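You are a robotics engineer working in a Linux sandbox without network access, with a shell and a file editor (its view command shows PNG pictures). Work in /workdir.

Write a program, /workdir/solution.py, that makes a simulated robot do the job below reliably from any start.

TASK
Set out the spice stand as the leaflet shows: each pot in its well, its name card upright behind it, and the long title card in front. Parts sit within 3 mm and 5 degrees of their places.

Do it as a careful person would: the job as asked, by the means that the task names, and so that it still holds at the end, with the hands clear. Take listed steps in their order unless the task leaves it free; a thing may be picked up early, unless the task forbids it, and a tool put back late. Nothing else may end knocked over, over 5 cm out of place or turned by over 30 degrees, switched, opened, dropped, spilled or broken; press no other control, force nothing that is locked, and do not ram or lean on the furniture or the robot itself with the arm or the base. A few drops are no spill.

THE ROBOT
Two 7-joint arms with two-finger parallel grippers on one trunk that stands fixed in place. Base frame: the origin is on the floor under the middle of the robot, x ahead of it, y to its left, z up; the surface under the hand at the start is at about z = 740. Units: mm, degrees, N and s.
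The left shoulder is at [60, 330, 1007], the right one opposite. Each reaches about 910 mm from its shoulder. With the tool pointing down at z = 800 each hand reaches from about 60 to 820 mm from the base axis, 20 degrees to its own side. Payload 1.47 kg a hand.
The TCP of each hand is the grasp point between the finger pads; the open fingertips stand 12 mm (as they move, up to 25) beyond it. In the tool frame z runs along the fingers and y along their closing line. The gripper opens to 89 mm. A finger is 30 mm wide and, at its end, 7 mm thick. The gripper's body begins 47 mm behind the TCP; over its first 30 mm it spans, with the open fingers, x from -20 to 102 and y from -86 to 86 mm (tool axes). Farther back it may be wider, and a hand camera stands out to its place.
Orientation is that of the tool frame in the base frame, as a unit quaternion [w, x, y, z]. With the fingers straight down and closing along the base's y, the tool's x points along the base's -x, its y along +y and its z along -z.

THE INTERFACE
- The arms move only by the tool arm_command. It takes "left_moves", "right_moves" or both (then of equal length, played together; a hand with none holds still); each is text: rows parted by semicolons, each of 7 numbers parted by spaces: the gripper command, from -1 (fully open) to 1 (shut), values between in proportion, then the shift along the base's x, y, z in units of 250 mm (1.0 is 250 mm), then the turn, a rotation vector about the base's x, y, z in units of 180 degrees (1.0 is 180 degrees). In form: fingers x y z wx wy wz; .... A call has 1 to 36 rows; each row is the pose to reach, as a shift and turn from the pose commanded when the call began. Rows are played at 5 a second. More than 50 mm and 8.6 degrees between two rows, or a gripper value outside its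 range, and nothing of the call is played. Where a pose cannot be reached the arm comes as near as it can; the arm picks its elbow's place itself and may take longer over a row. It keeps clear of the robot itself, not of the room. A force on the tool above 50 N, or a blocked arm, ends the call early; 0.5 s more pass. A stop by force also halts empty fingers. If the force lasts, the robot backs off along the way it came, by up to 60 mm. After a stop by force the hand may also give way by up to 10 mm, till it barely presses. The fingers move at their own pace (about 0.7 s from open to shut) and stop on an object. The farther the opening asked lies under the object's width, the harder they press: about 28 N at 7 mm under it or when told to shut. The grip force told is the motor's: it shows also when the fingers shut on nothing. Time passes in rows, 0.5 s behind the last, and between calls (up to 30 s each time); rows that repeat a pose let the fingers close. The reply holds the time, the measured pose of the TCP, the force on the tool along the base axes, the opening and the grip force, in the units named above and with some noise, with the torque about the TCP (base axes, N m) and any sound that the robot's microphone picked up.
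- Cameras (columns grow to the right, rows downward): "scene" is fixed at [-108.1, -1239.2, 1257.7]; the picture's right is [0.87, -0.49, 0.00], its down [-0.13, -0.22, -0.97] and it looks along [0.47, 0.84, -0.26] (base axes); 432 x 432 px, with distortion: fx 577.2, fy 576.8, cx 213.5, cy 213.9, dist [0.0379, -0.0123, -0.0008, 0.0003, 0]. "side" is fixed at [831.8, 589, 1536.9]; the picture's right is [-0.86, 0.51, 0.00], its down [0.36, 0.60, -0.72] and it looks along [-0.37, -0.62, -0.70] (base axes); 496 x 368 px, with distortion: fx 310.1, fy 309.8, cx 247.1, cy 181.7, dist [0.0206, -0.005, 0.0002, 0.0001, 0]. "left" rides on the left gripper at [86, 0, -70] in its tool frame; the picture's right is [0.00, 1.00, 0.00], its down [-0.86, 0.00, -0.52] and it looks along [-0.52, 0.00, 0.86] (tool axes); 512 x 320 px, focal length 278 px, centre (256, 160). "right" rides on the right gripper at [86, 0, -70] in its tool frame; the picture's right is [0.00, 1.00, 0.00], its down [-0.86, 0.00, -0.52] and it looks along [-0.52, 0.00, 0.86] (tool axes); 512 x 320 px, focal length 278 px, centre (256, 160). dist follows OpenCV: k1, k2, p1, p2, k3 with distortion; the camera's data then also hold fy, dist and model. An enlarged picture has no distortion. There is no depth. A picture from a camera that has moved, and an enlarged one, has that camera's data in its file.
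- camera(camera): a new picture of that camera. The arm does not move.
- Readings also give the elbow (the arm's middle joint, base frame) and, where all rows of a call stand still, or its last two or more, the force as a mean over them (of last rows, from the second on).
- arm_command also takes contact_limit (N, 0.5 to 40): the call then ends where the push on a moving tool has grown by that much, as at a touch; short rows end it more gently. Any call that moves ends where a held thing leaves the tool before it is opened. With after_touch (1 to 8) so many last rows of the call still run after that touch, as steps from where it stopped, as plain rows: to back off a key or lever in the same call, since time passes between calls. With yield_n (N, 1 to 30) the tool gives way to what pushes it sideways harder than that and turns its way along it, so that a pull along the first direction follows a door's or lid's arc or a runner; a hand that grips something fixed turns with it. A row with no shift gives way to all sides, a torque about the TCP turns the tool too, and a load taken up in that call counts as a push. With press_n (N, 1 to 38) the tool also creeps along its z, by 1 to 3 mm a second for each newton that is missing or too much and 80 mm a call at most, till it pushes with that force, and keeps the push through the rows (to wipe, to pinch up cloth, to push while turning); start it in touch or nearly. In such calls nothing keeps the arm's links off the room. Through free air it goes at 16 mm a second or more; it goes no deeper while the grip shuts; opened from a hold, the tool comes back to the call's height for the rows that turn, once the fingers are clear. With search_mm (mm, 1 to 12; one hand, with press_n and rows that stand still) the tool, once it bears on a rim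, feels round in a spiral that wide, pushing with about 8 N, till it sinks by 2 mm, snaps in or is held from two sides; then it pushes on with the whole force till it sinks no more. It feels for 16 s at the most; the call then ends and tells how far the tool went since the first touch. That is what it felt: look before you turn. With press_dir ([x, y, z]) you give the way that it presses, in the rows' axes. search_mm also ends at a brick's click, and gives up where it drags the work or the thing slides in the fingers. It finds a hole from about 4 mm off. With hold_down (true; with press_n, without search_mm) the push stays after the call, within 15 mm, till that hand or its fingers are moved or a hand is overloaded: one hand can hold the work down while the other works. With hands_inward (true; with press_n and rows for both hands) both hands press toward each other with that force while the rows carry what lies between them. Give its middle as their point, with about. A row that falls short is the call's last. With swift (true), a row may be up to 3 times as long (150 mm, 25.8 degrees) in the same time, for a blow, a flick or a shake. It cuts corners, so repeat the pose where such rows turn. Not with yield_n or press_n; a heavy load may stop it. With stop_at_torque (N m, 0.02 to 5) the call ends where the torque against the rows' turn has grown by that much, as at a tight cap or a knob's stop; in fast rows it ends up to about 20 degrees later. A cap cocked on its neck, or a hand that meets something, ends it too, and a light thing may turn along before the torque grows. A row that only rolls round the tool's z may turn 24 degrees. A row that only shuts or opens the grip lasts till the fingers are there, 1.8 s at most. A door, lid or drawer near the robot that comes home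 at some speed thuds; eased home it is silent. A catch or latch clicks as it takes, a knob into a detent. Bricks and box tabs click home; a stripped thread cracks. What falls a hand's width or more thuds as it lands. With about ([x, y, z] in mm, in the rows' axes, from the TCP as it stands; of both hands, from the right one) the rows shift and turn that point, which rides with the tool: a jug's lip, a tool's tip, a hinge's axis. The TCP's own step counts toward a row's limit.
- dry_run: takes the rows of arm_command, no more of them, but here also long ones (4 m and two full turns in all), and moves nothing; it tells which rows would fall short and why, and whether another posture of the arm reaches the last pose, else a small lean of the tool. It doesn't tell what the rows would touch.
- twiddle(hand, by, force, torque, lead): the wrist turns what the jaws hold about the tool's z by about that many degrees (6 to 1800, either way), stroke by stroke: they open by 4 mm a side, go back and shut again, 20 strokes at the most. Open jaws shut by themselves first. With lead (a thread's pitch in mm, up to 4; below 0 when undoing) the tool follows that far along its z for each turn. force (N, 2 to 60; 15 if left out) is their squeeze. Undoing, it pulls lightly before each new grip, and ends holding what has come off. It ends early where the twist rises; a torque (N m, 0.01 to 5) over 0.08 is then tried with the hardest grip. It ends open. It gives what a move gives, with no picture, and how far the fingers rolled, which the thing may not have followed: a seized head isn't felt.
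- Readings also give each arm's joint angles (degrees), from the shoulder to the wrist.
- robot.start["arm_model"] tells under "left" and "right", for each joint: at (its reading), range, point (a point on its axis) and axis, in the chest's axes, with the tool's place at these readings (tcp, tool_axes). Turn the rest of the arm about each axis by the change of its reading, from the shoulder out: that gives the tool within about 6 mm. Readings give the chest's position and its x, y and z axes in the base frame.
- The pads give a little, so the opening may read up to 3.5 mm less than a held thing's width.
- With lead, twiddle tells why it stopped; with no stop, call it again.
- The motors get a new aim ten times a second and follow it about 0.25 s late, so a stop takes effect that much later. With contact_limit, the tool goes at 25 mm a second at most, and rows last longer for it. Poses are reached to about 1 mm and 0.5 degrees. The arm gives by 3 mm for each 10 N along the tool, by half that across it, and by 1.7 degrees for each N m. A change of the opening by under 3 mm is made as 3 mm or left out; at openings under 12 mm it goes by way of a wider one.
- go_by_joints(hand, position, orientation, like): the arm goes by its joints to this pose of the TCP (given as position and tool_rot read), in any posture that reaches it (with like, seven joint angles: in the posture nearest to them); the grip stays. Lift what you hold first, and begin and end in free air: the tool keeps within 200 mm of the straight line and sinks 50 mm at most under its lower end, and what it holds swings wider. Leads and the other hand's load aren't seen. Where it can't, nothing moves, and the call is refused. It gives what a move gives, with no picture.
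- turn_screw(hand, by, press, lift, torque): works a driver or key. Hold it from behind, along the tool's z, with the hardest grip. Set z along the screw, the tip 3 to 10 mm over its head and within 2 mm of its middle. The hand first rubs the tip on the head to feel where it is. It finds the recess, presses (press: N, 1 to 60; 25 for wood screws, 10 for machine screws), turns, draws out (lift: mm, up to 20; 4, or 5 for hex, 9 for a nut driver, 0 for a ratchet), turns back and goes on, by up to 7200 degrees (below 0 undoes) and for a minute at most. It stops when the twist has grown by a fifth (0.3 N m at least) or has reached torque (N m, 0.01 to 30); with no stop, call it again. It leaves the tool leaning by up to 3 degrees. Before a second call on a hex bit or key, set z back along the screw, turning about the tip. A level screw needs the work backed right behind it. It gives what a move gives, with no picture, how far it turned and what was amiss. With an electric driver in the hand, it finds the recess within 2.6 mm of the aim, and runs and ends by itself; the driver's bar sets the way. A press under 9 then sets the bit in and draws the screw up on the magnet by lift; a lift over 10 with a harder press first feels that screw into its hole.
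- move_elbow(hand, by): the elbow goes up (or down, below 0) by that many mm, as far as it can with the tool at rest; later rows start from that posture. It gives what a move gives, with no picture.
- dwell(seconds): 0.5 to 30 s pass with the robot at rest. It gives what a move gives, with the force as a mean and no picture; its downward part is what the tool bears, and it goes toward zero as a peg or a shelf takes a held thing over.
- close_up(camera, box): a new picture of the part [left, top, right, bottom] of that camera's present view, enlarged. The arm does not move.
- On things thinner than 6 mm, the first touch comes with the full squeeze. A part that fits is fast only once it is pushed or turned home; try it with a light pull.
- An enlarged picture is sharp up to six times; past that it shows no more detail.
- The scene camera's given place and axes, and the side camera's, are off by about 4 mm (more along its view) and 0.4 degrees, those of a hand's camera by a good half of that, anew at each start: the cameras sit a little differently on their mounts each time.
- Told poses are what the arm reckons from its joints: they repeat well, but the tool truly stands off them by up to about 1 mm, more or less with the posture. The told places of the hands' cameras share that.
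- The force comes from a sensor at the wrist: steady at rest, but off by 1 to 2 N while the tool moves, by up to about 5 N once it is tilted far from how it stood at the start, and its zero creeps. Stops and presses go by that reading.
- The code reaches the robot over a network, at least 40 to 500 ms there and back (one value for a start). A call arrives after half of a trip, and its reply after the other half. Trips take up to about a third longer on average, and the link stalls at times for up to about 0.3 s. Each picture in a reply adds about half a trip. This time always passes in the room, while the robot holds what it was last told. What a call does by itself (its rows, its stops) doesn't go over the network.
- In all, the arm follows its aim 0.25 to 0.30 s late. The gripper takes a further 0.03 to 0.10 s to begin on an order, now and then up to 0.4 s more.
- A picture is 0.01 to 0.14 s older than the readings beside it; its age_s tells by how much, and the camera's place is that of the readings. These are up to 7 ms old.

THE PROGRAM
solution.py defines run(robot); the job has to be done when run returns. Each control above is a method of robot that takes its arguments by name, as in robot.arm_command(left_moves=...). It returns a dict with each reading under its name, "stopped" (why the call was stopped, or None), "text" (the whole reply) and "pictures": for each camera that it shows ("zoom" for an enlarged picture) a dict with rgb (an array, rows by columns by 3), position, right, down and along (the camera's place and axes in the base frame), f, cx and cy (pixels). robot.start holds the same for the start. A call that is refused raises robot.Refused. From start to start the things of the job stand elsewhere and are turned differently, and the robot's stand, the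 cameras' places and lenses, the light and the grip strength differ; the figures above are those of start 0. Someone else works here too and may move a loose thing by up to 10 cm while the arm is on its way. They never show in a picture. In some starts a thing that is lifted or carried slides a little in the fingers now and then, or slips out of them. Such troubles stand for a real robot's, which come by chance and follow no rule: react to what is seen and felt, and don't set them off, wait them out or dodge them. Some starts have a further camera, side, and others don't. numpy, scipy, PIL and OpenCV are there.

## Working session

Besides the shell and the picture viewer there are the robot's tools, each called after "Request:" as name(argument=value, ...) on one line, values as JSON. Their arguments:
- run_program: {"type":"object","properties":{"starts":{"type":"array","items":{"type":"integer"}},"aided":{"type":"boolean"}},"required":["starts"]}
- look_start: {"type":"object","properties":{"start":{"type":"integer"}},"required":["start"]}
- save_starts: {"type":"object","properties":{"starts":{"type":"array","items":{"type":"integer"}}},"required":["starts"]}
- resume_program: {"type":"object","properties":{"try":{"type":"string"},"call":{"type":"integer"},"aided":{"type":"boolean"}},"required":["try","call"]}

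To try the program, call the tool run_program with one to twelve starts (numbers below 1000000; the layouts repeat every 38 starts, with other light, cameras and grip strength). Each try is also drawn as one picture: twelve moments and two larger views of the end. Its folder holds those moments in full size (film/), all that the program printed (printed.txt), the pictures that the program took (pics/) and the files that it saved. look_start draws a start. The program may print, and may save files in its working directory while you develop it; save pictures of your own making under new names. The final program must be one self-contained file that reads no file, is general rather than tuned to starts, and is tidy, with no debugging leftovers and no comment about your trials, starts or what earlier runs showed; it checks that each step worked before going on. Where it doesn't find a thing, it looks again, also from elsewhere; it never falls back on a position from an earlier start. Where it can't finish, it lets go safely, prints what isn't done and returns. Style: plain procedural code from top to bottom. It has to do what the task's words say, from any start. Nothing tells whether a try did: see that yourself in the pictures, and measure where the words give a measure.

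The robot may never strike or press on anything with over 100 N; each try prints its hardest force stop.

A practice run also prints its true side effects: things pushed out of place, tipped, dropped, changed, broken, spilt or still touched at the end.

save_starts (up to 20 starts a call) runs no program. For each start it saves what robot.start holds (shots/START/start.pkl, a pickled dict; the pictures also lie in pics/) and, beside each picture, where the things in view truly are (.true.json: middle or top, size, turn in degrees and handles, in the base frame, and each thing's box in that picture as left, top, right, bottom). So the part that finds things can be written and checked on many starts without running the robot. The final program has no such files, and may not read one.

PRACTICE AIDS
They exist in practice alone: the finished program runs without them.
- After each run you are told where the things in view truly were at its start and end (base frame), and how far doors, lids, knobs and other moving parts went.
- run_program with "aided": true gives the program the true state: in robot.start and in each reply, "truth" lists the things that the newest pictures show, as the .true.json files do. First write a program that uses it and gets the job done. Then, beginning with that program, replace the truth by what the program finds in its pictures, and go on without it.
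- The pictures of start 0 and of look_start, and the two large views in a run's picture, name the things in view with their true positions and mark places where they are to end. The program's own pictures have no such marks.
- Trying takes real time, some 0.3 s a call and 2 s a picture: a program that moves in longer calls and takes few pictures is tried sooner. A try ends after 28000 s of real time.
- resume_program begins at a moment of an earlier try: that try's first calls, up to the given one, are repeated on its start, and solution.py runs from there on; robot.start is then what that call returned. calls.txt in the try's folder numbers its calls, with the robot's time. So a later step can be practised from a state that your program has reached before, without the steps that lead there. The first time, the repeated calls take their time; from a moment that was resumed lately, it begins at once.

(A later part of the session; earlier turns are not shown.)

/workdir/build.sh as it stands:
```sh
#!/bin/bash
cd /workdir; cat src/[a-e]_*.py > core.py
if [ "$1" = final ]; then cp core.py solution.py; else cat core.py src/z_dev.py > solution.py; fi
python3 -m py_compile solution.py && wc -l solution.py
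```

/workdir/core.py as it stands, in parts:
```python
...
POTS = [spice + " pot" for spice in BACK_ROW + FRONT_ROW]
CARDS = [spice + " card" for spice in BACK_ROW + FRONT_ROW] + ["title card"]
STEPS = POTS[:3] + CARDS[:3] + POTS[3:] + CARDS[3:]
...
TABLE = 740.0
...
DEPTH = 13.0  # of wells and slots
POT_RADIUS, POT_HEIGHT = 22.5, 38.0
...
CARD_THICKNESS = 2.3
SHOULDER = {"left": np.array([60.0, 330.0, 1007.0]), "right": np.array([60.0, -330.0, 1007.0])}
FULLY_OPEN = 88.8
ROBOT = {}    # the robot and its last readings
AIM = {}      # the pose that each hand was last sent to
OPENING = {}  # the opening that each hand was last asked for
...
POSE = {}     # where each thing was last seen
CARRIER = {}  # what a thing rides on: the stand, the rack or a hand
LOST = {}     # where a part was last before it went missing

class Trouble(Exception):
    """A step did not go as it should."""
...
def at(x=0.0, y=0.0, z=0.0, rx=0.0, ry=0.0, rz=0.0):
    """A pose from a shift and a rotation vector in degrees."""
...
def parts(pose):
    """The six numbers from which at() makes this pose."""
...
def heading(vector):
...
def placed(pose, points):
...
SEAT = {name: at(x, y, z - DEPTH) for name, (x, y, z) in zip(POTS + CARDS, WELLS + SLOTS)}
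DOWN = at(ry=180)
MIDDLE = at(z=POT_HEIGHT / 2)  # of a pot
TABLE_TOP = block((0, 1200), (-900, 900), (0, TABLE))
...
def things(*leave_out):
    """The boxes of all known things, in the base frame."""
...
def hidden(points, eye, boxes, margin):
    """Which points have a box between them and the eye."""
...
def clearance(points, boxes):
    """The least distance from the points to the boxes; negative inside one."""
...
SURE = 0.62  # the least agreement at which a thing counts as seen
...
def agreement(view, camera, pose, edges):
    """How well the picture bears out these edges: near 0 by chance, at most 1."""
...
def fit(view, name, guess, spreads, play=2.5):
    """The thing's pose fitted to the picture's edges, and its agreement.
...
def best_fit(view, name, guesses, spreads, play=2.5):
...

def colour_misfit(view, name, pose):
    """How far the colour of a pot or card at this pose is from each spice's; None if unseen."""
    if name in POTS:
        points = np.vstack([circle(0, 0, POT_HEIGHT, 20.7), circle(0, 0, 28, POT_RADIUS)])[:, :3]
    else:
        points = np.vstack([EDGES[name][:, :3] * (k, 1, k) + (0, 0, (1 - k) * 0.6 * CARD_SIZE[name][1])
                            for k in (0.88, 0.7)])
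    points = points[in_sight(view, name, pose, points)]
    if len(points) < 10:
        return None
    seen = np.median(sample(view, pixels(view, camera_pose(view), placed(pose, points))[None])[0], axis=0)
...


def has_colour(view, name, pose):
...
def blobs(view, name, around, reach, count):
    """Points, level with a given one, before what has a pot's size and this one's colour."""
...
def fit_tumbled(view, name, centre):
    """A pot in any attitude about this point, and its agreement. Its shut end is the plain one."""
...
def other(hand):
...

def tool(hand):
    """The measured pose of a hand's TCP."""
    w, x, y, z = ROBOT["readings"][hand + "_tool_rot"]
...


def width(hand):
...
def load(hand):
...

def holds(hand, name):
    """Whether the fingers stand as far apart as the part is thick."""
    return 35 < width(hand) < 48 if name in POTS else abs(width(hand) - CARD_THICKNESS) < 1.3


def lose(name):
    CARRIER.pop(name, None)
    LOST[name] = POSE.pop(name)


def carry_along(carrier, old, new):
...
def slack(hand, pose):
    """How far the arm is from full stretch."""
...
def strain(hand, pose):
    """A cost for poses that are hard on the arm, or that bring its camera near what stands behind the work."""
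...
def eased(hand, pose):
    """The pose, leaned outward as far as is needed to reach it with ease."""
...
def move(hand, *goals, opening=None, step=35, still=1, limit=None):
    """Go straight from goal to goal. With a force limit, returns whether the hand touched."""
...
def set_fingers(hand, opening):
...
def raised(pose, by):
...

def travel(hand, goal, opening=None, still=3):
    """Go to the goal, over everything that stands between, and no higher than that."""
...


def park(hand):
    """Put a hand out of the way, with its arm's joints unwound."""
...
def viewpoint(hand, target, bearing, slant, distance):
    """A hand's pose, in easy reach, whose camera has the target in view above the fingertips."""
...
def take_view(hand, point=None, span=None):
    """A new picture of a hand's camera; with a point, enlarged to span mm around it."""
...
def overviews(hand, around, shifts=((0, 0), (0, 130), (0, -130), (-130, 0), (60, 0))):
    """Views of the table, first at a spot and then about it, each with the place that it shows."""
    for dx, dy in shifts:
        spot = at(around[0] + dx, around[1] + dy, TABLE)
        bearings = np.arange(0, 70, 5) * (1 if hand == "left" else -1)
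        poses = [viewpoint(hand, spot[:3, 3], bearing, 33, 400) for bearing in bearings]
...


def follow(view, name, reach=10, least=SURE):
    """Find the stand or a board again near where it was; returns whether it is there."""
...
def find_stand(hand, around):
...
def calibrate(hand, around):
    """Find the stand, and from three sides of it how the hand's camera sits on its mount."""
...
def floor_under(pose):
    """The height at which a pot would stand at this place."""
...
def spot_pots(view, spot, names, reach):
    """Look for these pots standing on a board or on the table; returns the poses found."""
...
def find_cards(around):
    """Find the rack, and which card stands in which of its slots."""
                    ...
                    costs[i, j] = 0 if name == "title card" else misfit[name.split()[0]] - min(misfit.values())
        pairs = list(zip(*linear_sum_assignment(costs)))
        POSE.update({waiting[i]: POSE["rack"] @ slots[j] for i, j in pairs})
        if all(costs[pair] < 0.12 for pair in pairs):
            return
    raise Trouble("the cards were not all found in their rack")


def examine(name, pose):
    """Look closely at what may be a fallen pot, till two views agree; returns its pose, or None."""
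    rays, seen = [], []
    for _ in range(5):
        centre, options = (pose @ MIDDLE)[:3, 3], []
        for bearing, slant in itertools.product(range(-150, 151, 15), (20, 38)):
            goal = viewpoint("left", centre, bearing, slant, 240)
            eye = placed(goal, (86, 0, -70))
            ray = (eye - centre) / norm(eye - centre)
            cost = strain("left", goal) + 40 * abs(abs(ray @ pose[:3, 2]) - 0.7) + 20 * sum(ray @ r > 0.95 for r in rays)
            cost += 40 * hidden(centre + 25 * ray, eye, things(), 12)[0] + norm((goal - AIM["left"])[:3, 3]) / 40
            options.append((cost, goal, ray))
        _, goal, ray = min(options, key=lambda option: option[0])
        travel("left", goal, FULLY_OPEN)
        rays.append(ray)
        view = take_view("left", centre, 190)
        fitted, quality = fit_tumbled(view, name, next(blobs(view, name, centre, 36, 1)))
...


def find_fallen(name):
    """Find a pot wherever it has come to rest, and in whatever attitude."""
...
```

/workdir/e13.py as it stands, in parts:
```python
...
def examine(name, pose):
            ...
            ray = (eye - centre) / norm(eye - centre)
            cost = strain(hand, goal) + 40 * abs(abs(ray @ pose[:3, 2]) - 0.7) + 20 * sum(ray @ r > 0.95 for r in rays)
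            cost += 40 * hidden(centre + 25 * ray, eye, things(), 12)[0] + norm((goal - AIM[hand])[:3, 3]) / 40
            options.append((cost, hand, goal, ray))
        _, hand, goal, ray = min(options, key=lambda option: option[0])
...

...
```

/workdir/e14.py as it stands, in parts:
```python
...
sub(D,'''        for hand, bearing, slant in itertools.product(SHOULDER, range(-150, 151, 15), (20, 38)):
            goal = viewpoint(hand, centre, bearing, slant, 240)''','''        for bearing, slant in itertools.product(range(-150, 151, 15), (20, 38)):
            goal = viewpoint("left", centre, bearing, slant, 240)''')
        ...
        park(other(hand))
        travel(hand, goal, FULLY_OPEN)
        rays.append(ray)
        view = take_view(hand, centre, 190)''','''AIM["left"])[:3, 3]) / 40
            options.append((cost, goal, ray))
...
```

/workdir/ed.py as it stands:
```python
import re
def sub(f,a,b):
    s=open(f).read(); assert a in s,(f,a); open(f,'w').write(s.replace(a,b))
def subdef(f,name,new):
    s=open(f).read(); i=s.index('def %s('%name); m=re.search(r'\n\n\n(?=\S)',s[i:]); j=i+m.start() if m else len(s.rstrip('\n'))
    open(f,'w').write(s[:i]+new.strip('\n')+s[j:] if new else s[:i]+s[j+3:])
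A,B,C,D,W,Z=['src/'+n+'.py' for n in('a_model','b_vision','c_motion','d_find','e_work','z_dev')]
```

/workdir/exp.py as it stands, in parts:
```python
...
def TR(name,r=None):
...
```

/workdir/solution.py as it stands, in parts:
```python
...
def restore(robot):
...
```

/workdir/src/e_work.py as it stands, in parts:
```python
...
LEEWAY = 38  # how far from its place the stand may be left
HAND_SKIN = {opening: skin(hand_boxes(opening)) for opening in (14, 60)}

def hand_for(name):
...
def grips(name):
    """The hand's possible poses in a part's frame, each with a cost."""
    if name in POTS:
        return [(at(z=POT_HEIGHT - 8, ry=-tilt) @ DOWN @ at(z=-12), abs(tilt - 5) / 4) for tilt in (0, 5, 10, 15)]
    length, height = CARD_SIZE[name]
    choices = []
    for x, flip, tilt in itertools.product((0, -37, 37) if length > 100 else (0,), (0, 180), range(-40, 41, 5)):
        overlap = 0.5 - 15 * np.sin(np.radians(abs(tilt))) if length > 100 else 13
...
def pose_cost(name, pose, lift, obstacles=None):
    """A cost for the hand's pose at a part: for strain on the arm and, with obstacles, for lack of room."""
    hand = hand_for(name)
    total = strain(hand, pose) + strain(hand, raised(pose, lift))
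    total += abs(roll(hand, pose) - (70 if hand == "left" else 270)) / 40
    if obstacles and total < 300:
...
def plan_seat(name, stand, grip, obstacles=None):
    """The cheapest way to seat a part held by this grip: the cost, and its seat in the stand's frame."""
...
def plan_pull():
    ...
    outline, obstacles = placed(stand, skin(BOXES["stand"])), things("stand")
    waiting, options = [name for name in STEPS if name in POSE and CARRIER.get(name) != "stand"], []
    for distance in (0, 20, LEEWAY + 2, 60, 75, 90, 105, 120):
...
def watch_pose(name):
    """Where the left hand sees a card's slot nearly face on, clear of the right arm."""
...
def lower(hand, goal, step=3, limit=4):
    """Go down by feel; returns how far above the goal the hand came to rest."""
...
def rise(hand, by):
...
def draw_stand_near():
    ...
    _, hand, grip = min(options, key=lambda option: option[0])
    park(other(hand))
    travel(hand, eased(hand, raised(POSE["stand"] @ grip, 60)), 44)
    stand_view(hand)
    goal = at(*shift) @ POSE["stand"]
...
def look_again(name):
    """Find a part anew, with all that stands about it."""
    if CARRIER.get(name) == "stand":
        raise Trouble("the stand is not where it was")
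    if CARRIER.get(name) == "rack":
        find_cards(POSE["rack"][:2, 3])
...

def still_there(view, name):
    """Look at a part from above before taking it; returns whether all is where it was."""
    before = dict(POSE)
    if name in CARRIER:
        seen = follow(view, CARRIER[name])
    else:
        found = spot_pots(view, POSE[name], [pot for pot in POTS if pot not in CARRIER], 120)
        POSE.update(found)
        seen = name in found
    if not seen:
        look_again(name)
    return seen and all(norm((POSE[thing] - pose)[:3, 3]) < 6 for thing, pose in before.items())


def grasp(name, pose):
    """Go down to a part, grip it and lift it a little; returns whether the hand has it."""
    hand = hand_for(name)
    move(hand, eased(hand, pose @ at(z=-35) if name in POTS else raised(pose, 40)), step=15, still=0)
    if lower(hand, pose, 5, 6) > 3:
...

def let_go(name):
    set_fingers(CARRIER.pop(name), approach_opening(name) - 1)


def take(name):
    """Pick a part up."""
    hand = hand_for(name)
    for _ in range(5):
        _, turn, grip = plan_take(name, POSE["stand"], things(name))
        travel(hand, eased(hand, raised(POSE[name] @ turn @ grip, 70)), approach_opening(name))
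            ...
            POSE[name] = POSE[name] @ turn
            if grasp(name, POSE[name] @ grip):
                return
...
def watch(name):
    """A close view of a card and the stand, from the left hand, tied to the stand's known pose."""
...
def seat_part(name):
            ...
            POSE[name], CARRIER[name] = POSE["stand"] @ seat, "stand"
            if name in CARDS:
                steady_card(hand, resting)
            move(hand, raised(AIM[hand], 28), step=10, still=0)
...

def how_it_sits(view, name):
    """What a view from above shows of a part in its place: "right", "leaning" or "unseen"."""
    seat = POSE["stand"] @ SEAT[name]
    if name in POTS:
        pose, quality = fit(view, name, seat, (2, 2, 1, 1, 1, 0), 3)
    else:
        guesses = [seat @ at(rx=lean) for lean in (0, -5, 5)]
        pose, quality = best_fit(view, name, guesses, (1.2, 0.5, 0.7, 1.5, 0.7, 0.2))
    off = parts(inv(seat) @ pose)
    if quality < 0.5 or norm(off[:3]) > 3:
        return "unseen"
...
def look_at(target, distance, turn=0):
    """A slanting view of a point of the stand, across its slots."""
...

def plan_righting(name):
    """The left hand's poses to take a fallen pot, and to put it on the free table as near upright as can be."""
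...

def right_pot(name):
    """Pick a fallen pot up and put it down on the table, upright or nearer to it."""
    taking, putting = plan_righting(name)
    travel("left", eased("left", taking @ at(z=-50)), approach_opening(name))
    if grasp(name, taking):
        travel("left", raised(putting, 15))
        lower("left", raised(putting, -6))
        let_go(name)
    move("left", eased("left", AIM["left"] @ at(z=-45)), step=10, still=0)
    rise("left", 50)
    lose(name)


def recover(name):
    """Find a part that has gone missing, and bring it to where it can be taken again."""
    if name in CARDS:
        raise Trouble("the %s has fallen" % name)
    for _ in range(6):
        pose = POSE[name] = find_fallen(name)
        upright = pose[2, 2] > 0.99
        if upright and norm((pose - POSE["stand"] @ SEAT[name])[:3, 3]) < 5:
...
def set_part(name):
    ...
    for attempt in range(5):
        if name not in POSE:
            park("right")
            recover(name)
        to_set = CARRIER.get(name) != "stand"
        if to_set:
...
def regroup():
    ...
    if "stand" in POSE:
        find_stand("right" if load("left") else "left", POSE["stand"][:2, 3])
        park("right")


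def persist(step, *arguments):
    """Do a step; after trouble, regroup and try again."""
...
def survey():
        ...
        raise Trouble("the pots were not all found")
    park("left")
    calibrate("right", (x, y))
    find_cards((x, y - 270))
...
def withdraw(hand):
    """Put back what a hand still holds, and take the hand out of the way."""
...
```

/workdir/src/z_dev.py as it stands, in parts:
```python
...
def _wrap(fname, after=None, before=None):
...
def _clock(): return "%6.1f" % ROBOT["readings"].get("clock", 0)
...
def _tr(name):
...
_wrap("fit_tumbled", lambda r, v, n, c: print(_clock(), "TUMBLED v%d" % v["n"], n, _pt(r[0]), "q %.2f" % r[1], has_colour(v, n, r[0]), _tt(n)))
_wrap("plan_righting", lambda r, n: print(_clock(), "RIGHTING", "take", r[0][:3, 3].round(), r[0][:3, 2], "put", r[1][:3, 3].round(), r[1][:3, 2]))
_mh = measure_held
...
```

```bash
cd /workdir && cp -r src src_v2 && cat > p2.py <<'EOF'
from ed import *
sub(A,'LOST = {}     # where a part was last before it went missing','LOST = {}     # where each missing part was last')
subdef(C,'holds','''
def holds(hand, name):
    """Whether the part keeps the fingers apart."""
    return width(hand) > (35 if name in POTS else CARD_THICKNESS / 2)
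''')
sub(C,'''def tool(hand):''','''def nearer_hand(point):
    return "left" if point[1] > -60 else "right"


def tool(hand):''')
# ---- finding
sub(D,'''        pairs = list(zip(*linear_sum_assignment(costs)))
        POSE.update({waiting[i]: POSE["rack"] @ slots[j] for i, j in pairs})
        if all(costs[pair] < 0.12 for pair in pairs):
            return
''','''        pairs = list(zip(*linear_sum_assignment(costs)))
        POSE.update({waiting[i]: POSE["rack"] @ slots[j] for i, j in pairs})
        if all(costs[pair] < 0.12 for pair in pairs):
            return
''')
sub(D,'''    rays, seen = [], []
    for _ in range(5):''','''    hand, rays, seen = nearer_hand(pose[:3, 3]), [], []
    park(other(hand))
    for _ in range(5):''')
sub(D,'goal = viewpoint("left", centre, bearing, slant, 240)','goal = viewpoint(hand, centre, bearing, slant, 240)')
sub(D,'''            cost = strain("left", goal) + 40 * abs(abs(ray @ pose[:3, 2]) - 0.7) + 20 * sum(ray @ r > 0.95 for r in rays)
            cost += 40 * hidden(centre + 25 * ray, eye, things(), 12)[0] + norm((goal - AIM["left"])[:3, 3]) / 40
''','''            cost = strain(hand, goal) + 40 * abs(abs(ray @ pose[:3, 2]) - 0.7) + 20 * sum(ray @ r > 0.95 for r in rays)
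            cost += 40 * hidden(centre + 25 * ray, eye, things(), 12)[0] + norm((goal - AIM[hand])[:3, 3]) / 40
''')
sub(D,'''        travel("left", goal, FULLY_OPEN)
        rays.append(ray)
        view = take_view("left", centre, 190)''','''        travel(hand, goal, FULLY_OPEN)
        rays.append(ray)
        view = take_view(hand, centre, 190)''')
sub(D,'''        spot = at(around[0] + dx, around[1] + dy, TABLE)
''','''        park(other(hand))
        spot = at(around[0] + dx, around[1] + dy, TABLE)
''')
# ---- work
subdef(W,'still_there','''
def still_there(view, name):
    """Look at a part from above before taking it; returns whether all is where it was."""
    before = dict(POSE)
    if name in CARRIER:
        seen = follow(view, CARRIER[name])
    else:
        found = spot_pots(view, POSE[name], [pot for pot in POTS if pot not in CARRIER], 120)
        POSE.update(found)
        seen = name in found
    if not seen:
        look_again(name)
    elif name in CARDS:
        slot = at(*POSE[name][:3, 3], rz=heading(POSE[name][:, 0]))
        pose, quality = fit_in_slot(view, name, slot)
        POSE[name] = pose if quality > SURE and leans(pose) else slot
    return seen and all(norm((POSE[thing] - pose)[:3, 3]) < 6 for thing, pose in before.items())
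''')
sub(B,'''def colour_misfit(''','''def fit_in_slot(view, name, slot):
    """A card that stands in this slot, upright or leaning, and its agreement."""
    return best_fit(view, name, [slot @ at(rx=lean) for lean in (0, -5, 5)], (1.2, 0.5, 0.7, 1.5, 0.7, 0.2))


def leans(pose):
    return abs(pose[2, 1]) > np.sin(np.radians(2.2))


def colour_misfit(''')
subdef(W,'how_it_sits','''
def how_it_sits(view, name):
    """What a view from above shows of a part in its place: "right", "leaning" or "unseen"."""
    seat = POSE["stand"] @ SEAT[name]
    pose, quality = fit(view, name, seat, (2, 2, 1, 1, 1, 0), 3) if name in POTS else fit_in_slot(view, name, seat)
    if quality < 0.5 or norm((pose - seat)[:3, 3]) > 3:
        return "unseen"
    POSE[name] = pose
    return "leaning" if name in CARDS and leans(pose) else "right"
''')
subdef(W,'grasp','''
def grasp(hand, name, pose):
    """Go down to a part, grip it and lift it a little; returns whether the hand has it."""
    opening = OPENING[hand]
    move(hand, eased(hand, pose @ at(z=-35) if name in POTS else raised(pose, 40)), step=15, still=0)
    if lower(hand, pose, 5, 6) > 3:
        return False
    set_fingers(hand, 30 if name in POTS else 0)
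    if not holds(hand, name) or width(hand) > opening - 9:
        set_fingers(hand, opening)
        return False
    POSE[name], CARRIER[name], ROBOT["taken at"] = tool(hand) @ inv(pose) @ POSE[name], hand, tool(hand)
    move(hand, raised(AIM[hand], DEPTH + 2), step=6)
    return True
''')
subdef(W,'let_go','''
def let_go(name):
    hand = CARRIER.pop(name)
    set_fingers(hand, width(hand) + (14 if name in POTS else 10.5))
''')
sub(W,'if grasp(name, POSE[name] @ grip):','if grasp(hand, name, POSE[name] @ grip):')
sub(W,'for opening in (14, 60)}','for opening in (14, 60, 70)}')
subdef(W,'plan_righting','''
def plan_righting(hand, name, pose, opening):
    """The cost and the hand's poses to take a pot at this pose, and put it down as near upright as can be."""
    obstacles, options = things(name), []
    spots = [at(x, POSE["stand"][1, 3] + y, TABLE) for x in range(340, 700, 30) for y in range(-90, 421, 30)]
    spot = max(spots, key=lambda spot: min(70, clearance(spot[:3, 3], obstacles)) - norm((spot - pose)[:2, 3]) / 30
               - max(abs(norm((spot[:3, 3] - SHOULDER[arm])[:2]) - 550) for arm in (hand, "left")) / 3)
    by_wall = [at(ry=angle) @ DOWN @ at(z=-15) for angle in range(0, 360, 15)]
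    by_ends = [at(ry=90) @ DOWN @ at(z=-15, rz=flip) for flip in (90, -90)]
    rests = [(price, at(z=np.abs(at(ry=lean)[2, :3]) @ (POT_RADIUS, 0, POT_HEIGHT / 2), ry=lean))
             for angle, price in ((0, 0), (15, 4), (30, 10), (90, 70), (120, 85)) for lean in {angle, -angle}]

    def cheapest(choices):
        costs = []
        for price, choice in choices:
            cost = price + strain(hand, choice) + strain(hand, raised(choice, 40)) + 20 * (1 + choice[2, 2])
            cost += max(0, slack(hand, choice) - 230) / 4
            fair = choice[2, 2] < -0.49 and cost < 500
            gap = clearance(placed(choice, HAND_SKIN[opening]), obstacles + [TABLE_TOP]) if fair else -20
            costs.append(cost + max(0, 5 - gap) ** 2 + 40 * max(0, 1 - gap))
        return min(costs), choices[np.argmin(costs)][1]

    for grip in by_wall + by_ends:
        cost, taking = cheapest([(0, pose @ MIDDLE @ at(rz=spin) @ grip) for spin in range(0, 360, 15)])
        extra, putting = cheapest([(price, spot @ at(rz=turn) @ rest @ grip)
                                   for price, rest in rests for turn in range(0, 360, 30)])
        options.append((cost + extra, taking, putting))
    return min(options, key=lambda option: option[0])
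''')
subdef(W,'right_pot','''
def right_pot(name):
    """Pick a fallen pot up and put it on the free table: upright if there is room to, else as it lies."""
    centre, options = (POSE[name] @ MIDDLE)[:3, 3], []
    hand = nearer_hand(centre)
    for price, pose, opening in ((0, POSE[name], 60), (150, at(*centre) @ inv(MIDDLE), 70)):
        cost, taking, putting = plan_righting(hand, name, pose, opening)
        options.append((price + cost, taking, putting, opening))
    cost, taking, putting, opening = min(options, key=lambda option: option[0])
    if cost > 800:
        raise Trouble("the %s lies out of reach" % name)
    park(other(hand))
    travel(hand, eased(hand, taking @ at(z=-50)), opening)
    if grasp(hand, name, taking):
        travel(hand, raised(putting, 20))
        lower(hand, raised(putting, -6))
        let_go(name)
    move(hand, eased(hand, AIM[hand] @ at(z=-45)), step=10, still=0)
    rise(hand, 50)
''')
subdef(W,'recover','''
def recover_pot(name):
    """Find a pot that has gone missing, and bring it to where it can be taken again."""
    for _ in range(6):
        if name in CARRIER:
            withdraw(CARRIER[name])
        if name in POSE:
            lose(name)
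        pose = POSE[name] = find_fallen(name)
        upright = pose[2, 2] > 0.99
        if upright and norm((pose - POSE["stand"] @ SEAT[name])[:3, 3]) < 5:
            CARRIER[name] = "stand"
            return
        if upright and abs(pose[2, 3] - floor_under(pose)) < 5:
            POSE[name] = at(*pose[:2, 3], floor_under(pose))
            return
        right_pot(name)
    raise Trouble("the %s could not be stood up" % name)


def recover_card(name):
    """Find a card that has dropped into its place, or back into the rack."""
    view = look_at(placed(SEAT[name], (0, 0, 35)), 220, 20)
    if how_it_sits(view, name) != "unseen" and has_colour(view, name, POSE[name]):
        CARRIER[name] = "stand"
    else:
        POSE.pop(name, None)
        find_cards(POSE["rack"][:2, 3])
''')
sub(W,'''        if name not in POSE:
            park("right")
            recover(name)
''','''        if name in LOST:
            (recover_pot if name in POTS else recover_card)(name)
            del LOST[name]
''')
sub(W,'''    if CARRIER.get(name) == "stand":
        raise Trouble("the stand is not where it was")
    if CARRIER.get(name) == "rack":''','''    if name in CARDS:''')
sub(W,'''    if name in CARRIER:
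        seen = follow(view, CARRIER[name])''','''    if name in CARDS:
        seen = follow(view, "rack")''')
sub(Z,'''_wrap("plan_righting", lambda r, n: print(_clock(), "RIGHTING", "take", r[0][:3, 3].round(), r[0][:3, 2], "put", r[1][:3, 3].round(), r[1][:3, 2]))''',
'''_wrap("plan_righting", lambda r, h, n, p, o: print(_clock(), "RIGHTING", h, o, "cost %d" % r[0], "take", r[1][:3, 3].round(), r[1][:3, 2], "put", r[2][:3, 3].round(), r[2][:3, 2]))''')
EOF
python3 p2.py && ./build.sh && cat dv.py t6.py | head -70
```

```text
1464 solution.py
import pickle,glob,time,sys
for f in sorted(glob.glob('/workdir/src/[a-e]_*.py')): exec(open(f).read())
from mont import mont
np.set_printoptions(precision=2,suppress=True,linewidth=170)
def lv(run,n):
    d=pickle.load(open('/workdir/runs/%s/v%03d.pkl'%(run,n),'rb')); p=d['picture']; p['rgb']=cv2.imdecode(p['png'],1)[:,:,::-1]
    for D,k in((POSE,'POSE'),(MOUNT,'MOUNT'),(CARRIER,'CARRIER')): D.clear(); D.update(d[k])
    v=make_view(p,d['hand'],d['hands']); v['rgb']=p['rgb']; v['tools']=d['tools']; return v
def draw(v,names=(),sc=2,r=12):
    im=cv2.resize(np.ascontiguousarray(v['rgb'][:,:,::-1]),None,fx=sc,fy=sc,interpolation=cv2.INTER_CUBIC)
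    for n in names:
        n,T=(n,POSE[n]) if isinstance(n,str) else n
        e=EDGES[n][in_sight(v,n,T,EDGES[n][:,:3])]
        for x,y in pixels(v,camera_pose(v),placed(T,e[:,:3])): cv2.circle(im,(int((x*sc-0.5)*16),int((y*sc-0.5)*16)),r,(0,255,0) if n in('stand','rack') else (255,0,255),-1,cv2.LINE_AA,4)
    return im
if __name__=='__main__':
    run=sys.argv[1]; sc=float(sys.argv[2]); ims=[]; ns=[int(a) for a in sys.argv[3:] if a.isdigit()]
    for n in ns:
        v=lv(run,n); ims.append(draw(v,[] if 'raw' in sys.argv else list(POSE),sc))
    mont(ims,max(1,int(1600/512/sc)),'/workdir/v/a.png',1,ns)
from dv import *
from tools_truth import truth
def setup(s):
    T=truth(s); POSE.clear(); CARRIER.clear()
    g=lambda n,z: at(T[n]['centre'][0],T[n]['centre'][1],z,rz=T[n]['yaw'])
    POSE['stand']=g('spice stand',740)
    for n in POTS: POSE[n]=g(n,752)
    for n in CARDS: POSE[n]=g('long title card' if n=='title card' else n.replace(' card',' name card'),752); CARRIER[n]='rack'
    POSE['rack']=POSE['title card']@at(0,80,-12)
    c=np.mean([POSE[n][:3,3] for n in POTS],0); POSE['pot board']=g('grey pot board',740) if 'grey pot board' in T else at(c[0],c[1],740,rz=T['paprika pot']['yaw'])
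    return T
if __name__=='__main__':
  for s in range(38):
    setup(s); st=POSE['stand']; inward=-near_face()[:3,0]; row=[]
    for d in (0,45,75,105):
        S=at(*d*inward)@st; worst=[]
        for n in STEPS:
            c,turn,grip=plan_take(n,S); _,seat=plan_seat(n,S,grip); h=hand_for(n)
            P=S@seat@grip
            worst.append((min(slack(h,P),slack(h,raised(P,20))),n[:4]+n[-4],int(np.degrees(np.arccos(-P[2,2])))))
        row.append('%4d %s %2d'%min(worst))
    print(s,parts(st)[[0,1,5]].round(),' | '.join(row))
```

```bash
cd /workdir && cat > p3.py <<'EOF'
from ed import *
subdef(C,'lose','''
def lose(name):
    CARRIER.pop(name, None)
    LOST[name] = POSE.pop(name, LOST.get(name))
''')
sub(W,'''        if name in POSE:
            lose(name)
        pose = POSE[name] = find_fallen''','''        lose(name)
        pose = POSE[name] = find_fallen''')
sub(W,'''        POSE.pop(name, None)
        find_cards''','''        lose(name)
        find_cards''')
sub(W,'''            if name in POTS:
                park("right")
            else:
                travel("left", watch_pose(name), FULLY_OPEN)
''','')
sub(W,'''def take(name):
    """Pick a part up."""
    hand = hand_for(name)
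    for _ in range(5):
''','''def post_other_hand(name):
    """The hand that does not set this part goes out of the way or, for a card, to where it can watch."""
    if name in POTS:
        park("right")
    else:
        travel("left", watch_pose(name), FULLY_OPEN)


def take(name):
    """Pick a part up."""
    hand = hand_for(name)
    for _ in range(5):
        post_other_hand(name)
''')
sub(W,'''    hand = hand_for(name)
    _, seat = plan_seat(name, POSE["stand"], inv''','''    hand = hand_for(name)
    post_other_hand(name)
    _, seat = plan_seat(name, POSE["stand"], inv''')
sub(W,'''if name in POSE and CARRIER.get(name) != "stand"], []''','''if name not in LOST and CARRIER.get(name) != "stand"], []''')
sub(W,'''        find_stand("right" if load("left") else "left", POSE["stand"][:2, 3])
        park("right")
''','''        find_stand("right" if load("left") else "left", POSE["stand"][:2, 3])
''')
sub(W,'''    park("left")
    calibrate("right"''','''    calibrate("right"''')
EOF
python3 p3.py && ./build.sh && grep -n "^ *44[0-9]\.\|^ *439" runs/036_start18/calls.txt; awk '$2>436 && $2<456' runs/036_start18/calls.txt; awk '$2>256 && $2<270' runs/036_start19/calls.txt
cat > x10.py <<'EOF'
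def run(robot):
    restore(robot); ROBOT["home"]=POSE["stand"]
    LOST["oregano pot"]=at(749,64,849)
    for name in ("oregano pot",):
        persist(set_part,name)
    print("done",[ (n,TR(n).get("centre")) for n in ("oregano pot",)])
EOF
python3 exp.py 036_start18 45 x10.py dev
```

```text
1467 solution.py
198 437.4 s arm_command
199 439.5 s arm_command
200 441.4 s arm_command
201 444.6 s go_by_joints
202 448.4 s arm_command
203 448.7 s camera
204 454.1 s arm_command
205 454.4 s camera
128 257.3 s arm_command
129 258.3 s arm_command
130 259.6 s arm_command
131 262.2 s go_by_joints
132 264.2 s go_by_joints
133 267.7 s arm_command
134 267.8 s camera
```

Request:
resume_program(try="036_start18", call=203, aided=true)

```text
start 18: the program ran to its end; ended at 3259 s after 925 calls; force stops 0; side effects: none; picture: runs/041_start18/film.png
truly, at the start (base frame, mm): spice stand middle [619.0, 10.0, 768.0], turned -97.0 degrees; paprika pot middle [642.0, 218.0, 771.0], turned -89.0 degrees; paprika name card middle [706.0, -333.0, 785.0], turned -87.0 degrees; turmeric pot middle [552.0, 285.0, 771.0], turned -40.0 degrees; turmeric name card middle [698.0, -190.0, 785.0], turned -87.0 degrees; oregano pot middle [722.0, 220.0, 771.0], turned -89.0 degrees; oregano name card middle [618.0, -194.0, 785.0], turned -87.0 degrees; salt pot middle [640.0, 300.0, 771.0], turned -89.0 degrees; salt name card middle [626.0, -338.0, 785.0], turned -87.0 degrees; pepper pot middle [562.0, 216.0, 771.0], turned -89.0 degrees; pepper name card middle [702.0, -261.0, 785.0], turned -87.0 degrees; sumac pot middle [720.0, 302.0, 771.0], turned -89.0 degrees; sumac name card middle [622.0, -266.0, 785.0], turned -87.0 degrees; long title card middle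 [542.0, -270.0, 771.0], turned -87.0 degrees; grey pot board middle [641.0, 259.0, 746.0], turned -89.0 degrees; grey card board middle [622.0, -266.0, 752.0], turned -87.0 degrees
truly, at the end (base frame, mm): spice stand middle [618.0, 10.0, 768.0], turned -96.0 degrees; paprika pot middle [583.0, 88.0, 776.0], turned -105.0 degrees; paprika name card middle [706.0, -333.0, 785.0], turned -87.0 degrees; turmeric pot middle [575.0, 15.0, 776.0], turned -67.0 degrees; turmeric name card middle [698.0, -190.0, 785.0], turned -87.0 degrees; oregano pot middle [750.0, 75.0, 762.0], turned 145.0 degrees; oregano name card middle [618.0, -194.0, 785.0], turned -87.0 degrees; salt pot middle [668.0, 79.0, 802.0], turned -112.0 degrees; salt name card middle [710.0, 68.0, 821.0], turned -98.0 degrees; pepper pot middle [659.0, 5.0, 802.0], turned -108.0 degrees; pepper name card middle [698.0, 1.0, 816.0], turned -97.0 degrees; sumac pot middle [651.0, -67.0, 802.0], turned -136.0 degrees; sumac name card middle [690.0, -72.0, 816.0], turned -97.0 degrees; long title card middle [542.0, -270.0, 771.0], turned -87.0 degrees; spice stand leaflet middle [878.0, 7.0, 873.0], turned -91.0 degrees; red lead middle [556.0, -510.0, 743.0]
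Trouble: the oregano pot could not be stood up.
Trouble: the oregano pot was not found.
Trouble: the oregano pot was not found.
Trouble: the oregano pot was not found.
Trouble: the oregano pot was not found.
Traceback (most recent call last):
  File "solution.py", line 1492, in run
    try: _x(robot)
         ~~^^^^^^^
  File "solution.py", line 1485, in run
    persist(set_part,name)
    ~~~~~~~^^^^^^^^^^^^^^^
  File "solution.py", line 1325, in persist
    raise Trouble("the trouble does not go away")
<run_path>.Trouble: the trouble does not go away
```

```bash
cd /workdir && awk '/could not be stood/{exit} {print}' runs/041_start18/log.txt | grep -n "RIGHTING\|lower\|Trouble" | cut -c1-170 | head -40; echo; awk '/RIGHTING/{c++} c>=2 && n++<16' runs/041_start18/log.txt | cut -c1-200
```

```text
92: 635.8 RIGHTING left 60 cost 675 take [749.  75. 780.] [ 0.11 -0.11 -0.99] put [430. -80. 778.] [ 0.  0. -1.]
93: 635.8 RIGHTING left 70 cost 137 take [747.  73. 779.] [ 0.26 -0.   -0.97] put [434. -80. 773.] [-0.26  0.   -0.97]
99: 649.8   lower short 33.1
128: 711.1 RIGHTING left 60 cost 811 take [747.  76. 779.] [ 0.11 -0.11 -0.99] put [430. -80. 778.] [ 0.  0. -1.]
129: 711.1 RIGHTING left 70 cost 144 take [745.  74. 779.] [ 0.26  0.   -0.97] put [427. -82. 773.] [ 0.22  0.13 -0.97]
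135: 725.5   lower short 39.0
221: 917.1 RIGHTING left 60 cost 854 take [746.  86. 772.] [ 0.17 -0.73 -0.66] put [424. -84. 781.] [ 0.43  0.25 -0.87]
222: 917.1 RIGHTING left 70 cost 136 take [745.  75. 777.] [ 0.26  0.   -0.97] put [427. -82. 773.] [ 0.22  0.13 -0.97]
228: 936.7   lower short 39.5
324:1156.5 RIGHTING left 60 cost 815 take [747.  76. 780.] [ 0.11 -0.11 -0.99] put [430. -80. 778.] [ 0.  0. -1.]
325:1156.5 RIGHTING left 70 cost 147 take [745.  74. 779.] [ 0.26 -0.   -0.97] put [434. -80. 773.] [-0.26  0.   -0.97]
331:1169.9   lower short 36.7
425:1388.4 RIGHTING left 60 cost 975 take [745.  86. 773.] [ 0.22 -0.8  -0.56] put [438. -80. 775.] [-0.5   0.   -0.87]
426:1388.4 RIGHTING left 70 cost 133 take [745.  74. 779.] [ 0.26 -0.   -0.97] put [434. -80. 773.] [-0.26  0.   -0.97]
432:1402.6   lower short 36.8
527:1619.5 RIGHTING left 60 cost 778 take [748.  77. 779.] [ 0.12 -0.12 -0.99] put [430. -80. 778.] [ 0.  0. -1.]
528:1619.5 RIGHTING left 70 cost 145 take [746.  76. 778.] [ 0.26  0.   -0.97] put [427. -82. 773.] [ 0.22  0.13 -0.97]
534:1634.0   lower short 37.5

 635.8 RIGHTING left 70 cost 137 take [747.  73. 779.] [ 0.26 -0.   -0.97] put [434. -80. 773.] [-0.26  0.   -0.97]
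 635.8   park right [ 560. -480. 1020.] [ -14.    8.   -3.   98.    0.   74. -122.] 
 645.7   mv l [734.  73. 871.] e [ 0.4 -0.2  0.6] 0.2 sl 53 roll 202 w 70.0 F [-0. -0. -0.] j [ 28  46 -10]  
 647.7   mv l [735.  73. 828.] e [0.7 0.  0.1] 0.2 sl 58 roll 202 w 70.0 F [ 0. -0. -0.] j [28 50 -9]  
 648.7   mv l [738.  73. 815.] e [ 1.1  0.1 -1.6] 0.2 sl 55 roll 202 w 70.0 F [ 2. -0.  1.] j [28 51 -9]  
 649.8   mv l [738.  73. 812.] e [  0.4  -0.6 -34.2] 0.5 sl 55 roll 202 w 70.0 F [ 3.  0. -1.] j [28 52 -9] stopped in row 2 (left hand): the force on the tool changed by as much as was asked; the com
 649.8   lower short 33.1
 651.8   mv l [726.  73. 857.] e [-0.9  0.7 -1.1] 0.5 sl 63 roll 203 w 70.0 F [ 0. -0. -0.] j [ 29  45 -10]  
 654.0   mv l [727.  73. 907.] e [ 0.2  0.7 -1.3] 0.5 sl 54 roll 202 w 70.0 F [ 0. -0. -0.] j [ 29  43 -10]  
 654.0   park right [ 560. -480. 1020.] [ -14.    8.   -3.   98.    0.   74. -122.] 
 659.9   mv l [ 643.   67. 1026.] e [ 1.  -0.1 -1. ] 0.5 sl 69 roll 34 w 88.9 F [ 0. -0. -0.] j [12 27 21]  
 659.9 TUMBLED v28 oregano pot [846. -69. 752.] tilt 65 q 0.46 False TRUE [750.0, 75.0, 762.0] 90
 659.9 TUMBLED v28 oregano pot [798. 146. 799.] tilt 46 q 0.42 False TRUE [750.0, 75.0, 762.0] 90
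 659.9 TUMBLED v28 oregano pot [758.  40. 852.] tilt 34 q 0.46 False TRUE [750.0, 75.0, 762.0] 90
 659.9   park right [ 560. -480. 1020.] [ -14.    8.   -3.   98.    0.   74. -122.] 
 665.4   mv l [ 646.  177. 1026.] e [ 0.3 -0.2 -1.1] 0.2 sl 103 roll 30 w 88.9 F [ 0. -0. -0.] j [ 2 18 18]  
```

```bash
cd /workdir && cat > p4.py <<'EOF'
from ed import *
sub(C,'''def travel(hand''','''def backed(pose, by):
    """A hand's pose drawn upward as steeply as it can be with each finger kept in its own plane."""
    up = np.array([0, 0, 1]) - pose[2, 1] * pose[:3, 1]
    return at(*by * up / norm(up)) @ pose


def travel(hand''')
sub(W,'''move(hand, eased(hand, pose @ at(z=-35) if name in POTS else raised(pose, 40)), step=15, still=0)''','''move(hand, eased(hand, backed(pose, 38)), step=15, still=0)''')
sub(W,'''    travel(hand, eased(hand, taking @ at(z=-50)), opening)''','''    travel(hand, eased(hand, backed(taking, 55)), opening)''')
sub(W,'''    move(hand, eased(hand, AIM[hand] @ at(z=-45)), step=10, still=0)
    rise(hand, 50)
''','''    move(hand, eased(hand, backed(AIM[hand], 45)), step=10, still=0)
    rise(hand, 50)
''')
sub(W,'''            gap = clearance(placed(choice, HAND_SKIN[opening]), obstacles + [TABLE_TOP]) if fair else -20
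''','''            sweep_in = np.vstack([placed(backed(choice, by), HAND_SKIN[opening]) for by in (0, 35)])
            gap = clearance(sweep_in, obstacles + [TABLE_TOP]) if fair else -20
''')
subdef(D,'find_fallen','''
def glimpses(name, around, shifts):
    """Poses at which the overviews show something like this pot."""
    for view, spot in overviews("left", around, shifts):
        found = [fit_tumbled(view, name, centre) for centre in blobs(view, name, placed(spot, (0, 0, 48)), 300, 3)]
        for pose, quality in sorted(found, key=lambda result: -result[1]):
            on_table = -20 < (pose @ MIDDLE)[2, 3] - TABLE < 130
            if on_table and quality > (0.5 if has_colour(view, name, pose) else 0.7):
                yield pose


def find_fallen(name):
    """Find a pot wherever it has come to rest, and in whatever attitude."""
    x, y, z = LOST[name][:3, 3]
    for suspect in itertools.chain([LOST[name]] if z < TABLE + 50 else [],
                                   glimpses(name, (x, y), [(0, 0), (0, 120), (0, -120)]),
                                   [POSE["stand"] @ at(side, 130) for side in (-74, 0, 74)],
                                   glimpses(name, (0, y), itertools.product((420, 700), (0, 260, -260)))):
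        pose = examine(name, suspect)
        if pose is not None:
            return pose
    raise Trouble("the %s was not found" % name)
''')
EOF
python3 p4.py && ./build.sh && python3 exp.py 036_start18 45 x10.py dev
```

```text
1482 solution.py
```

Request:
resume_program(try="036_start18", call=203, aided=true)

```text
start 18: the program ran to its end; ended at 631 s after 66 calls; force stops 0; side effects: none; picture: runs/042_start18/film.png
truly, at the start (base frame, mm): spice stand middle [619.0, 10.0, 768.0], turned -97.0 degrees; paprika pot middle [642.0, 218.0, 771.0], turned -89.0 degrees; paprika name card middle [706.0, -333.0, 785.0], turned -87.0 degrees; turmeric pot middle [552.0, 285.0, 771.0], turned -40.0 degrees; turmeric name card middle [698.0, -190.0, 785.0], turned -87.0 degrees; oregano pot middle [722.0, 220.0, 771.0], turned -89.0 degrees; oregano name card middle [618.0, -194.0, 785.0], turned -87.0 degrees; salt pot middle [640.0, 300.0, 771.0], turned -89.0 degrees; salt name card middle [626.0, -338.0, 785.0], turned -87.0 degrees; pepper pot middle [562.0, 216.0, 771.0], turned -89.0 degrees; pepper name card middle [702.0, -261.0, 785.0], turned -87.0 degrees; sumac pot middle [720.0, 302.0, 771.0], turned -89.0 degrees; sumac name card middle [622.0, -266.0, 785.0], turned -87.0 degrees; long title card middle [542.0, -270.0, 771.0], turned -87.0 degrees; grey pot board middle [641.0, 259.0, 746.0], turned -89.0 degrees; grey card board middle [622.0, -266.0, 752.0], turned -87.0 degrees
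truly, at the end (base frame, mm): spice stand middle [619.0, 10.0, 768.0], turned -97.0 degrees; paprika pot middle [585.0, 88.0, 776.0], turned -106.0 degrees; paprika name card middle [706.0, -333.0, 785.0], turned -87.0 degrees; turmeric pot middle [576.0, 15.0, 776.0], turned -67.0 degrees; turmeric name card middle [698.0, -190.0, 785.0], turned -87.0 degrees; oregano pot middle [567.0, -58.0, 776.0], turned 60.0 degrees; oregano name card middle [618.0, -194.0, 785.0], turned -87.0 degrees; salt pot middle [670.0, 78.0, 802.0], turned -113.0 degrees; salt name card middle [705.0, 74.0, 816.0], turned -97.0 degrees; pepper pot middle [660.0, 5.0, 802.0], turned -108.0 degrees; pepper name card middle [699.0, 0.0, 816.0], turned -97.0 degrees; sumac pot middle [651.0, -68.0, 802.0], turned -136.0 degrees; sumac name card middle [690.0, -73.0, 816.0], turned -97.0 degrees; long title card middle [542.0, -270.0, 771.0], turned -87.0 degrees; grey card board middle [622.0, -266.0, 752.0], turned -87.0 degrees; red lead middle [556.0, -510.0, 743.0]
done [('oregano pot', [567.0, -58.0, 776.0])]
```

```bash
cd /workdir && cat > x10.py <<'EOF'
def run(robot):
    restore(robot); ROBOT["home"]=at(609,111,740,rz=-94)
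    LOST["sumac card"]=at(636,-146,831)
    for name in STEPS[5:7]:
        persist(set_part,name)
    print("done",[ (n,TR(n).get("centre"),TR(n).get("tilt")) for n in ("sumac card",)])
EOF
python3 exp.py 036_start19 29 x10.py dev
```

```text
(no output)
```

Request:
resume_program(try="036_start19", call=134, aided=true)

```text
start 19: the program ran to its end; ended at 271 s after 2 calls; force stops 0; side effects: none; picture: runs/043_start19/film.png
truly, at the start (base frame, mm): spice stand middle [609.0, 111.0, 768.0], turned -94.0 degrees; paprika pot middle [622.0, 310.0, 771.0], turned -100.0 degrees; paprika name card middle [710.0, -249.0, 785.0], turned -93.0 degrees; turmeric pot middle [558.0, 405.0, 771.0], turned -100.0 degrees; turmeric name card middle [716.0, -105.0, 785.0], turned -93.0 degrees; oregano pot middle [685.0, 287.0, 771.0], turned -9.0 degrees; oregano name card middle [637.0, -102.0, 785.0], turned -93.0 degrees; salt pot middle [637.0, 391.0, 771.0], turned -100.0 degrees; salt name card middle [630.0, -246.0, 785.0], turned -93.0 degrees; pepper pot middle [544.0, 324.0, 771.0], turned -100.0 degrees; pepper name card middle [713.0, -177.0, 785.0], turned -93.0 degrees; sumac pot middle [716.0, 377.0, 771.0], turned -100.0 degrees; sumac name card middle [633.0, -174.0, 785.0], turned -93.0 degrees; long title card middle [553.0, -170.0, 771.0], turned -93.0 degrees; blue lead middle [556.0, -560.0, 743.0]; red lead middle [556.0, -410.0, 743.0]
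truly, at the end (base frame, mm): spice stand middle [575.0, 110.0, 768.0], turned -95.0 degrees; paprika pot middle [622.0, 310.0, 771.0], turned -100.0 degrees; paprika name card middle [710.0, -249.0, 785.0], turned -93.0 degrees; turmeric pot middle [558.0, 405.0, 771.0], turned -100.0 degrees; turmeric name card middle [717.0, -105.0, 785.0], turned -93.0 degrees; oregano pot middle [685.0, 287.0, 771.0], turned -9.0 degrees; oregano name card middle [637.0, -102.0, 785.0], turned -93.0 degrees; salt pot middle [623.0, 180.0, 802.0], turned -115.0 degrees; salt name card middle [662.0, 177.0, 816.0], turned -95.0 degrees; pepper pot middle [617.0, 106.0, 802.0], turned -125.0 degrees; pepper name card middle [656.0, 103.0, 816.0], turned -95.0 degrees; sumac pot middle [611.0, 32.0, 802.0], turned -135.0 degrees; sumac name card middle [637.0, -175.0, 785.0], turned -93.0 degrees; long title card middle [553.0, -170.0, 771.0], turned -93.0 degrees; spice stand leaflet middle [884.0, 115.0, 873.0], turned -90.0 degrees; red lead middle [556.0, -410.0, 743.0]
ution.py", line 1292, in recover_card
    if how_it_sits(view, name) != "unseen" and has_colour(view, name, POSE[name]):
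       ~~~~~~~~~~~^^^^^^^^^^^^
  File "solution.py", line 1403, in g
    if after: after(r, *a, **k)
              ~~~~~^^^^^^^^^^^^
  File "solution.py", line 1436, in <lambda>
    _wrap("how_it_sits", lambda r, v, n: print(_clock(), "SITS v%d" % v["n"], n, r, parts(inv(POSE["stand"] @ SEAT[n]) @ POSE[n]).round(1), _tr(n)))
                                                                                                                         ~~~~^^^
KeyError: 'sumac card'
```

```bash
cd /workdir && head -40 runs/043_start19/log.txt | cut -c1-150
```

```text
 267.8 PART sumac card
 267.8   park right [ 561. -479. 1020.] [ -19.    9.    2.   98.   -0.   74. -121.] 
 270.4   mv l [643.  27. 954.] e [ 0.3 -0.2 -0.1] 0.5 sl 56 roll 43 w 88.4 F [ 0.  0. -0.] j [13 37 24]  
 270.4   fit v1 stand [576.1 109.  740.   -0.   -0.  -94.5] q 0.91
 270.4   fit v1 sumac card [650.9  27.8 783.    4.   -4.  -94.4] q 0.01
ution.py", line 1292, in recover_card
    if how_it_sits(view, name) != "unseen" and has_colour(view, name, POSE[name]):
       ~~~~~~~~~~~^^^^^^^^^^^^
  File "solution.py", line 1403, in g
    if after: after(r, *a, **k)
              ~~~~~^^^^^^^^^^^^
  File "solution.py", line 1436, in <lambda>
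    _wrap("how_it_sits", lambda r, v, n: print(_clock(), "SITS v%d" % v["n"], n, r, parts(inv(POSE["stand"] @ SEAT[n]) @ POSE[n]).round(1), _tr(n)))
                                                                                                                         ~~~~^^^
KeyError: 'sumac card'
```

```bash
cd /workdir && python3 - <<'EOF'
from ed import *
sub(Z,'parts(inv(POSE["stand"] @ SEAT[n]) @ POSE[n]).round(1), _tr(n)','parts(inv(POSE["stand"] @ SEAT[n]) @ POSE[n]).round(1) if n in POSE else "", _tr(n)')
EOF
python3 exp.py 036_start19 29 x10.py dev
```

```text
(no output)
```

Request:
resume_program(try="036_start19", call=134, aided=true)

```text
start 19: the program ran to its end; ended at 342 s after 43 calls; force stops 0; side effects: none; picture: runs/044_start19/film.png
truly, at the start (base frame, mm): spice stand middle [609.0, 111.0, 768.0], turned -94.0 degrees; paprika pot middle [622.0, 310.0, 771.0], turned -100.0 degrees; paprika name card middle [710.0, -249.0, 785.0], turned -93.0 degrees; turmeric pot middle [558.0, 405.0, 771.0], turned -100.0 degrees; turmeric name card middle [716.0, -105.0, 785.0], turned -93.0 degrees; oregano pot middle [685.0, 287.0, 771.0], turned -9.0 degrees; oregano name card middle [637.0, -102.0, 785.0], turned -93.0 degrees; salt pot middle [637.0, 391.0, 771.0], turned -100.0 degrees; salt name card middle [630.0, -246.0, 785.0], turned -93.0 degrees; pepper pot middle [544.0, 324.0, 771.0], turned -100.0 degrees; pepper name card middle [713.0, -177.0, 785.0], turned -93.0 degrees; sumac pot middle [716.0, 377.0, 771.0], turned -100.0 degrees; sumac name card middle [633.0, -174.0, 785.0], turned -93.0 degrees; long title card middle [553.0, -170.0, 771.0], turned -93.0 degrees; blue lead middle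 [556.0, -560.0, 743.0]; red lead middle [556.0, -410.0, 743.0]
truly, at the end (base frame, mm): spice stand middle [575.0, 110.0, 768.0], turned -95.0 degrees; paprika pot middle [538.0, 187.0, 776.0], turned -75.0 degrees; turmeric pot middle [558.0, 405.0, 771.0], turned -100.0 degrees; turmeric name card middle [717.0, -105.0, 785.0], turned -93.0 degrees; oregano pot middle [685.0, 287.0, 771.0], turned -9.0 degrees; oregano name card middle [637.0, -102.0, 785.0], turned -93.0 degrees; salt pot middle [623.0, 180.0, 802.0], turned -115.0 degrees; salt name card middle [662.0, 177.0, 816.0], turned -95.0 degrees; pepper pot middle [617.0, 106.0, 802.0], turned -125.0 degrees; pepper name card middle [656.0, 103.0, 816.0], turned -95.0 degrees; sumac pot middle [611.0, 32.0, 802.0], turned -135.0 degrees; sumac name card middle [650.0, 29.0, 816.0], turned -95.0 degrees; long title card middle [553.0, -170.0, 771.0], turned -93.0 degrees; grey pot board middle [630.0, 351.0, 746.0], turned -100.0 degrees; red lead middle [556.0, -410.0, 743.0]; blue lead middle [556.0, -560.0, 743.0]
done [('sumac card', [650.0, 29.0, 816.0], 0)]
```

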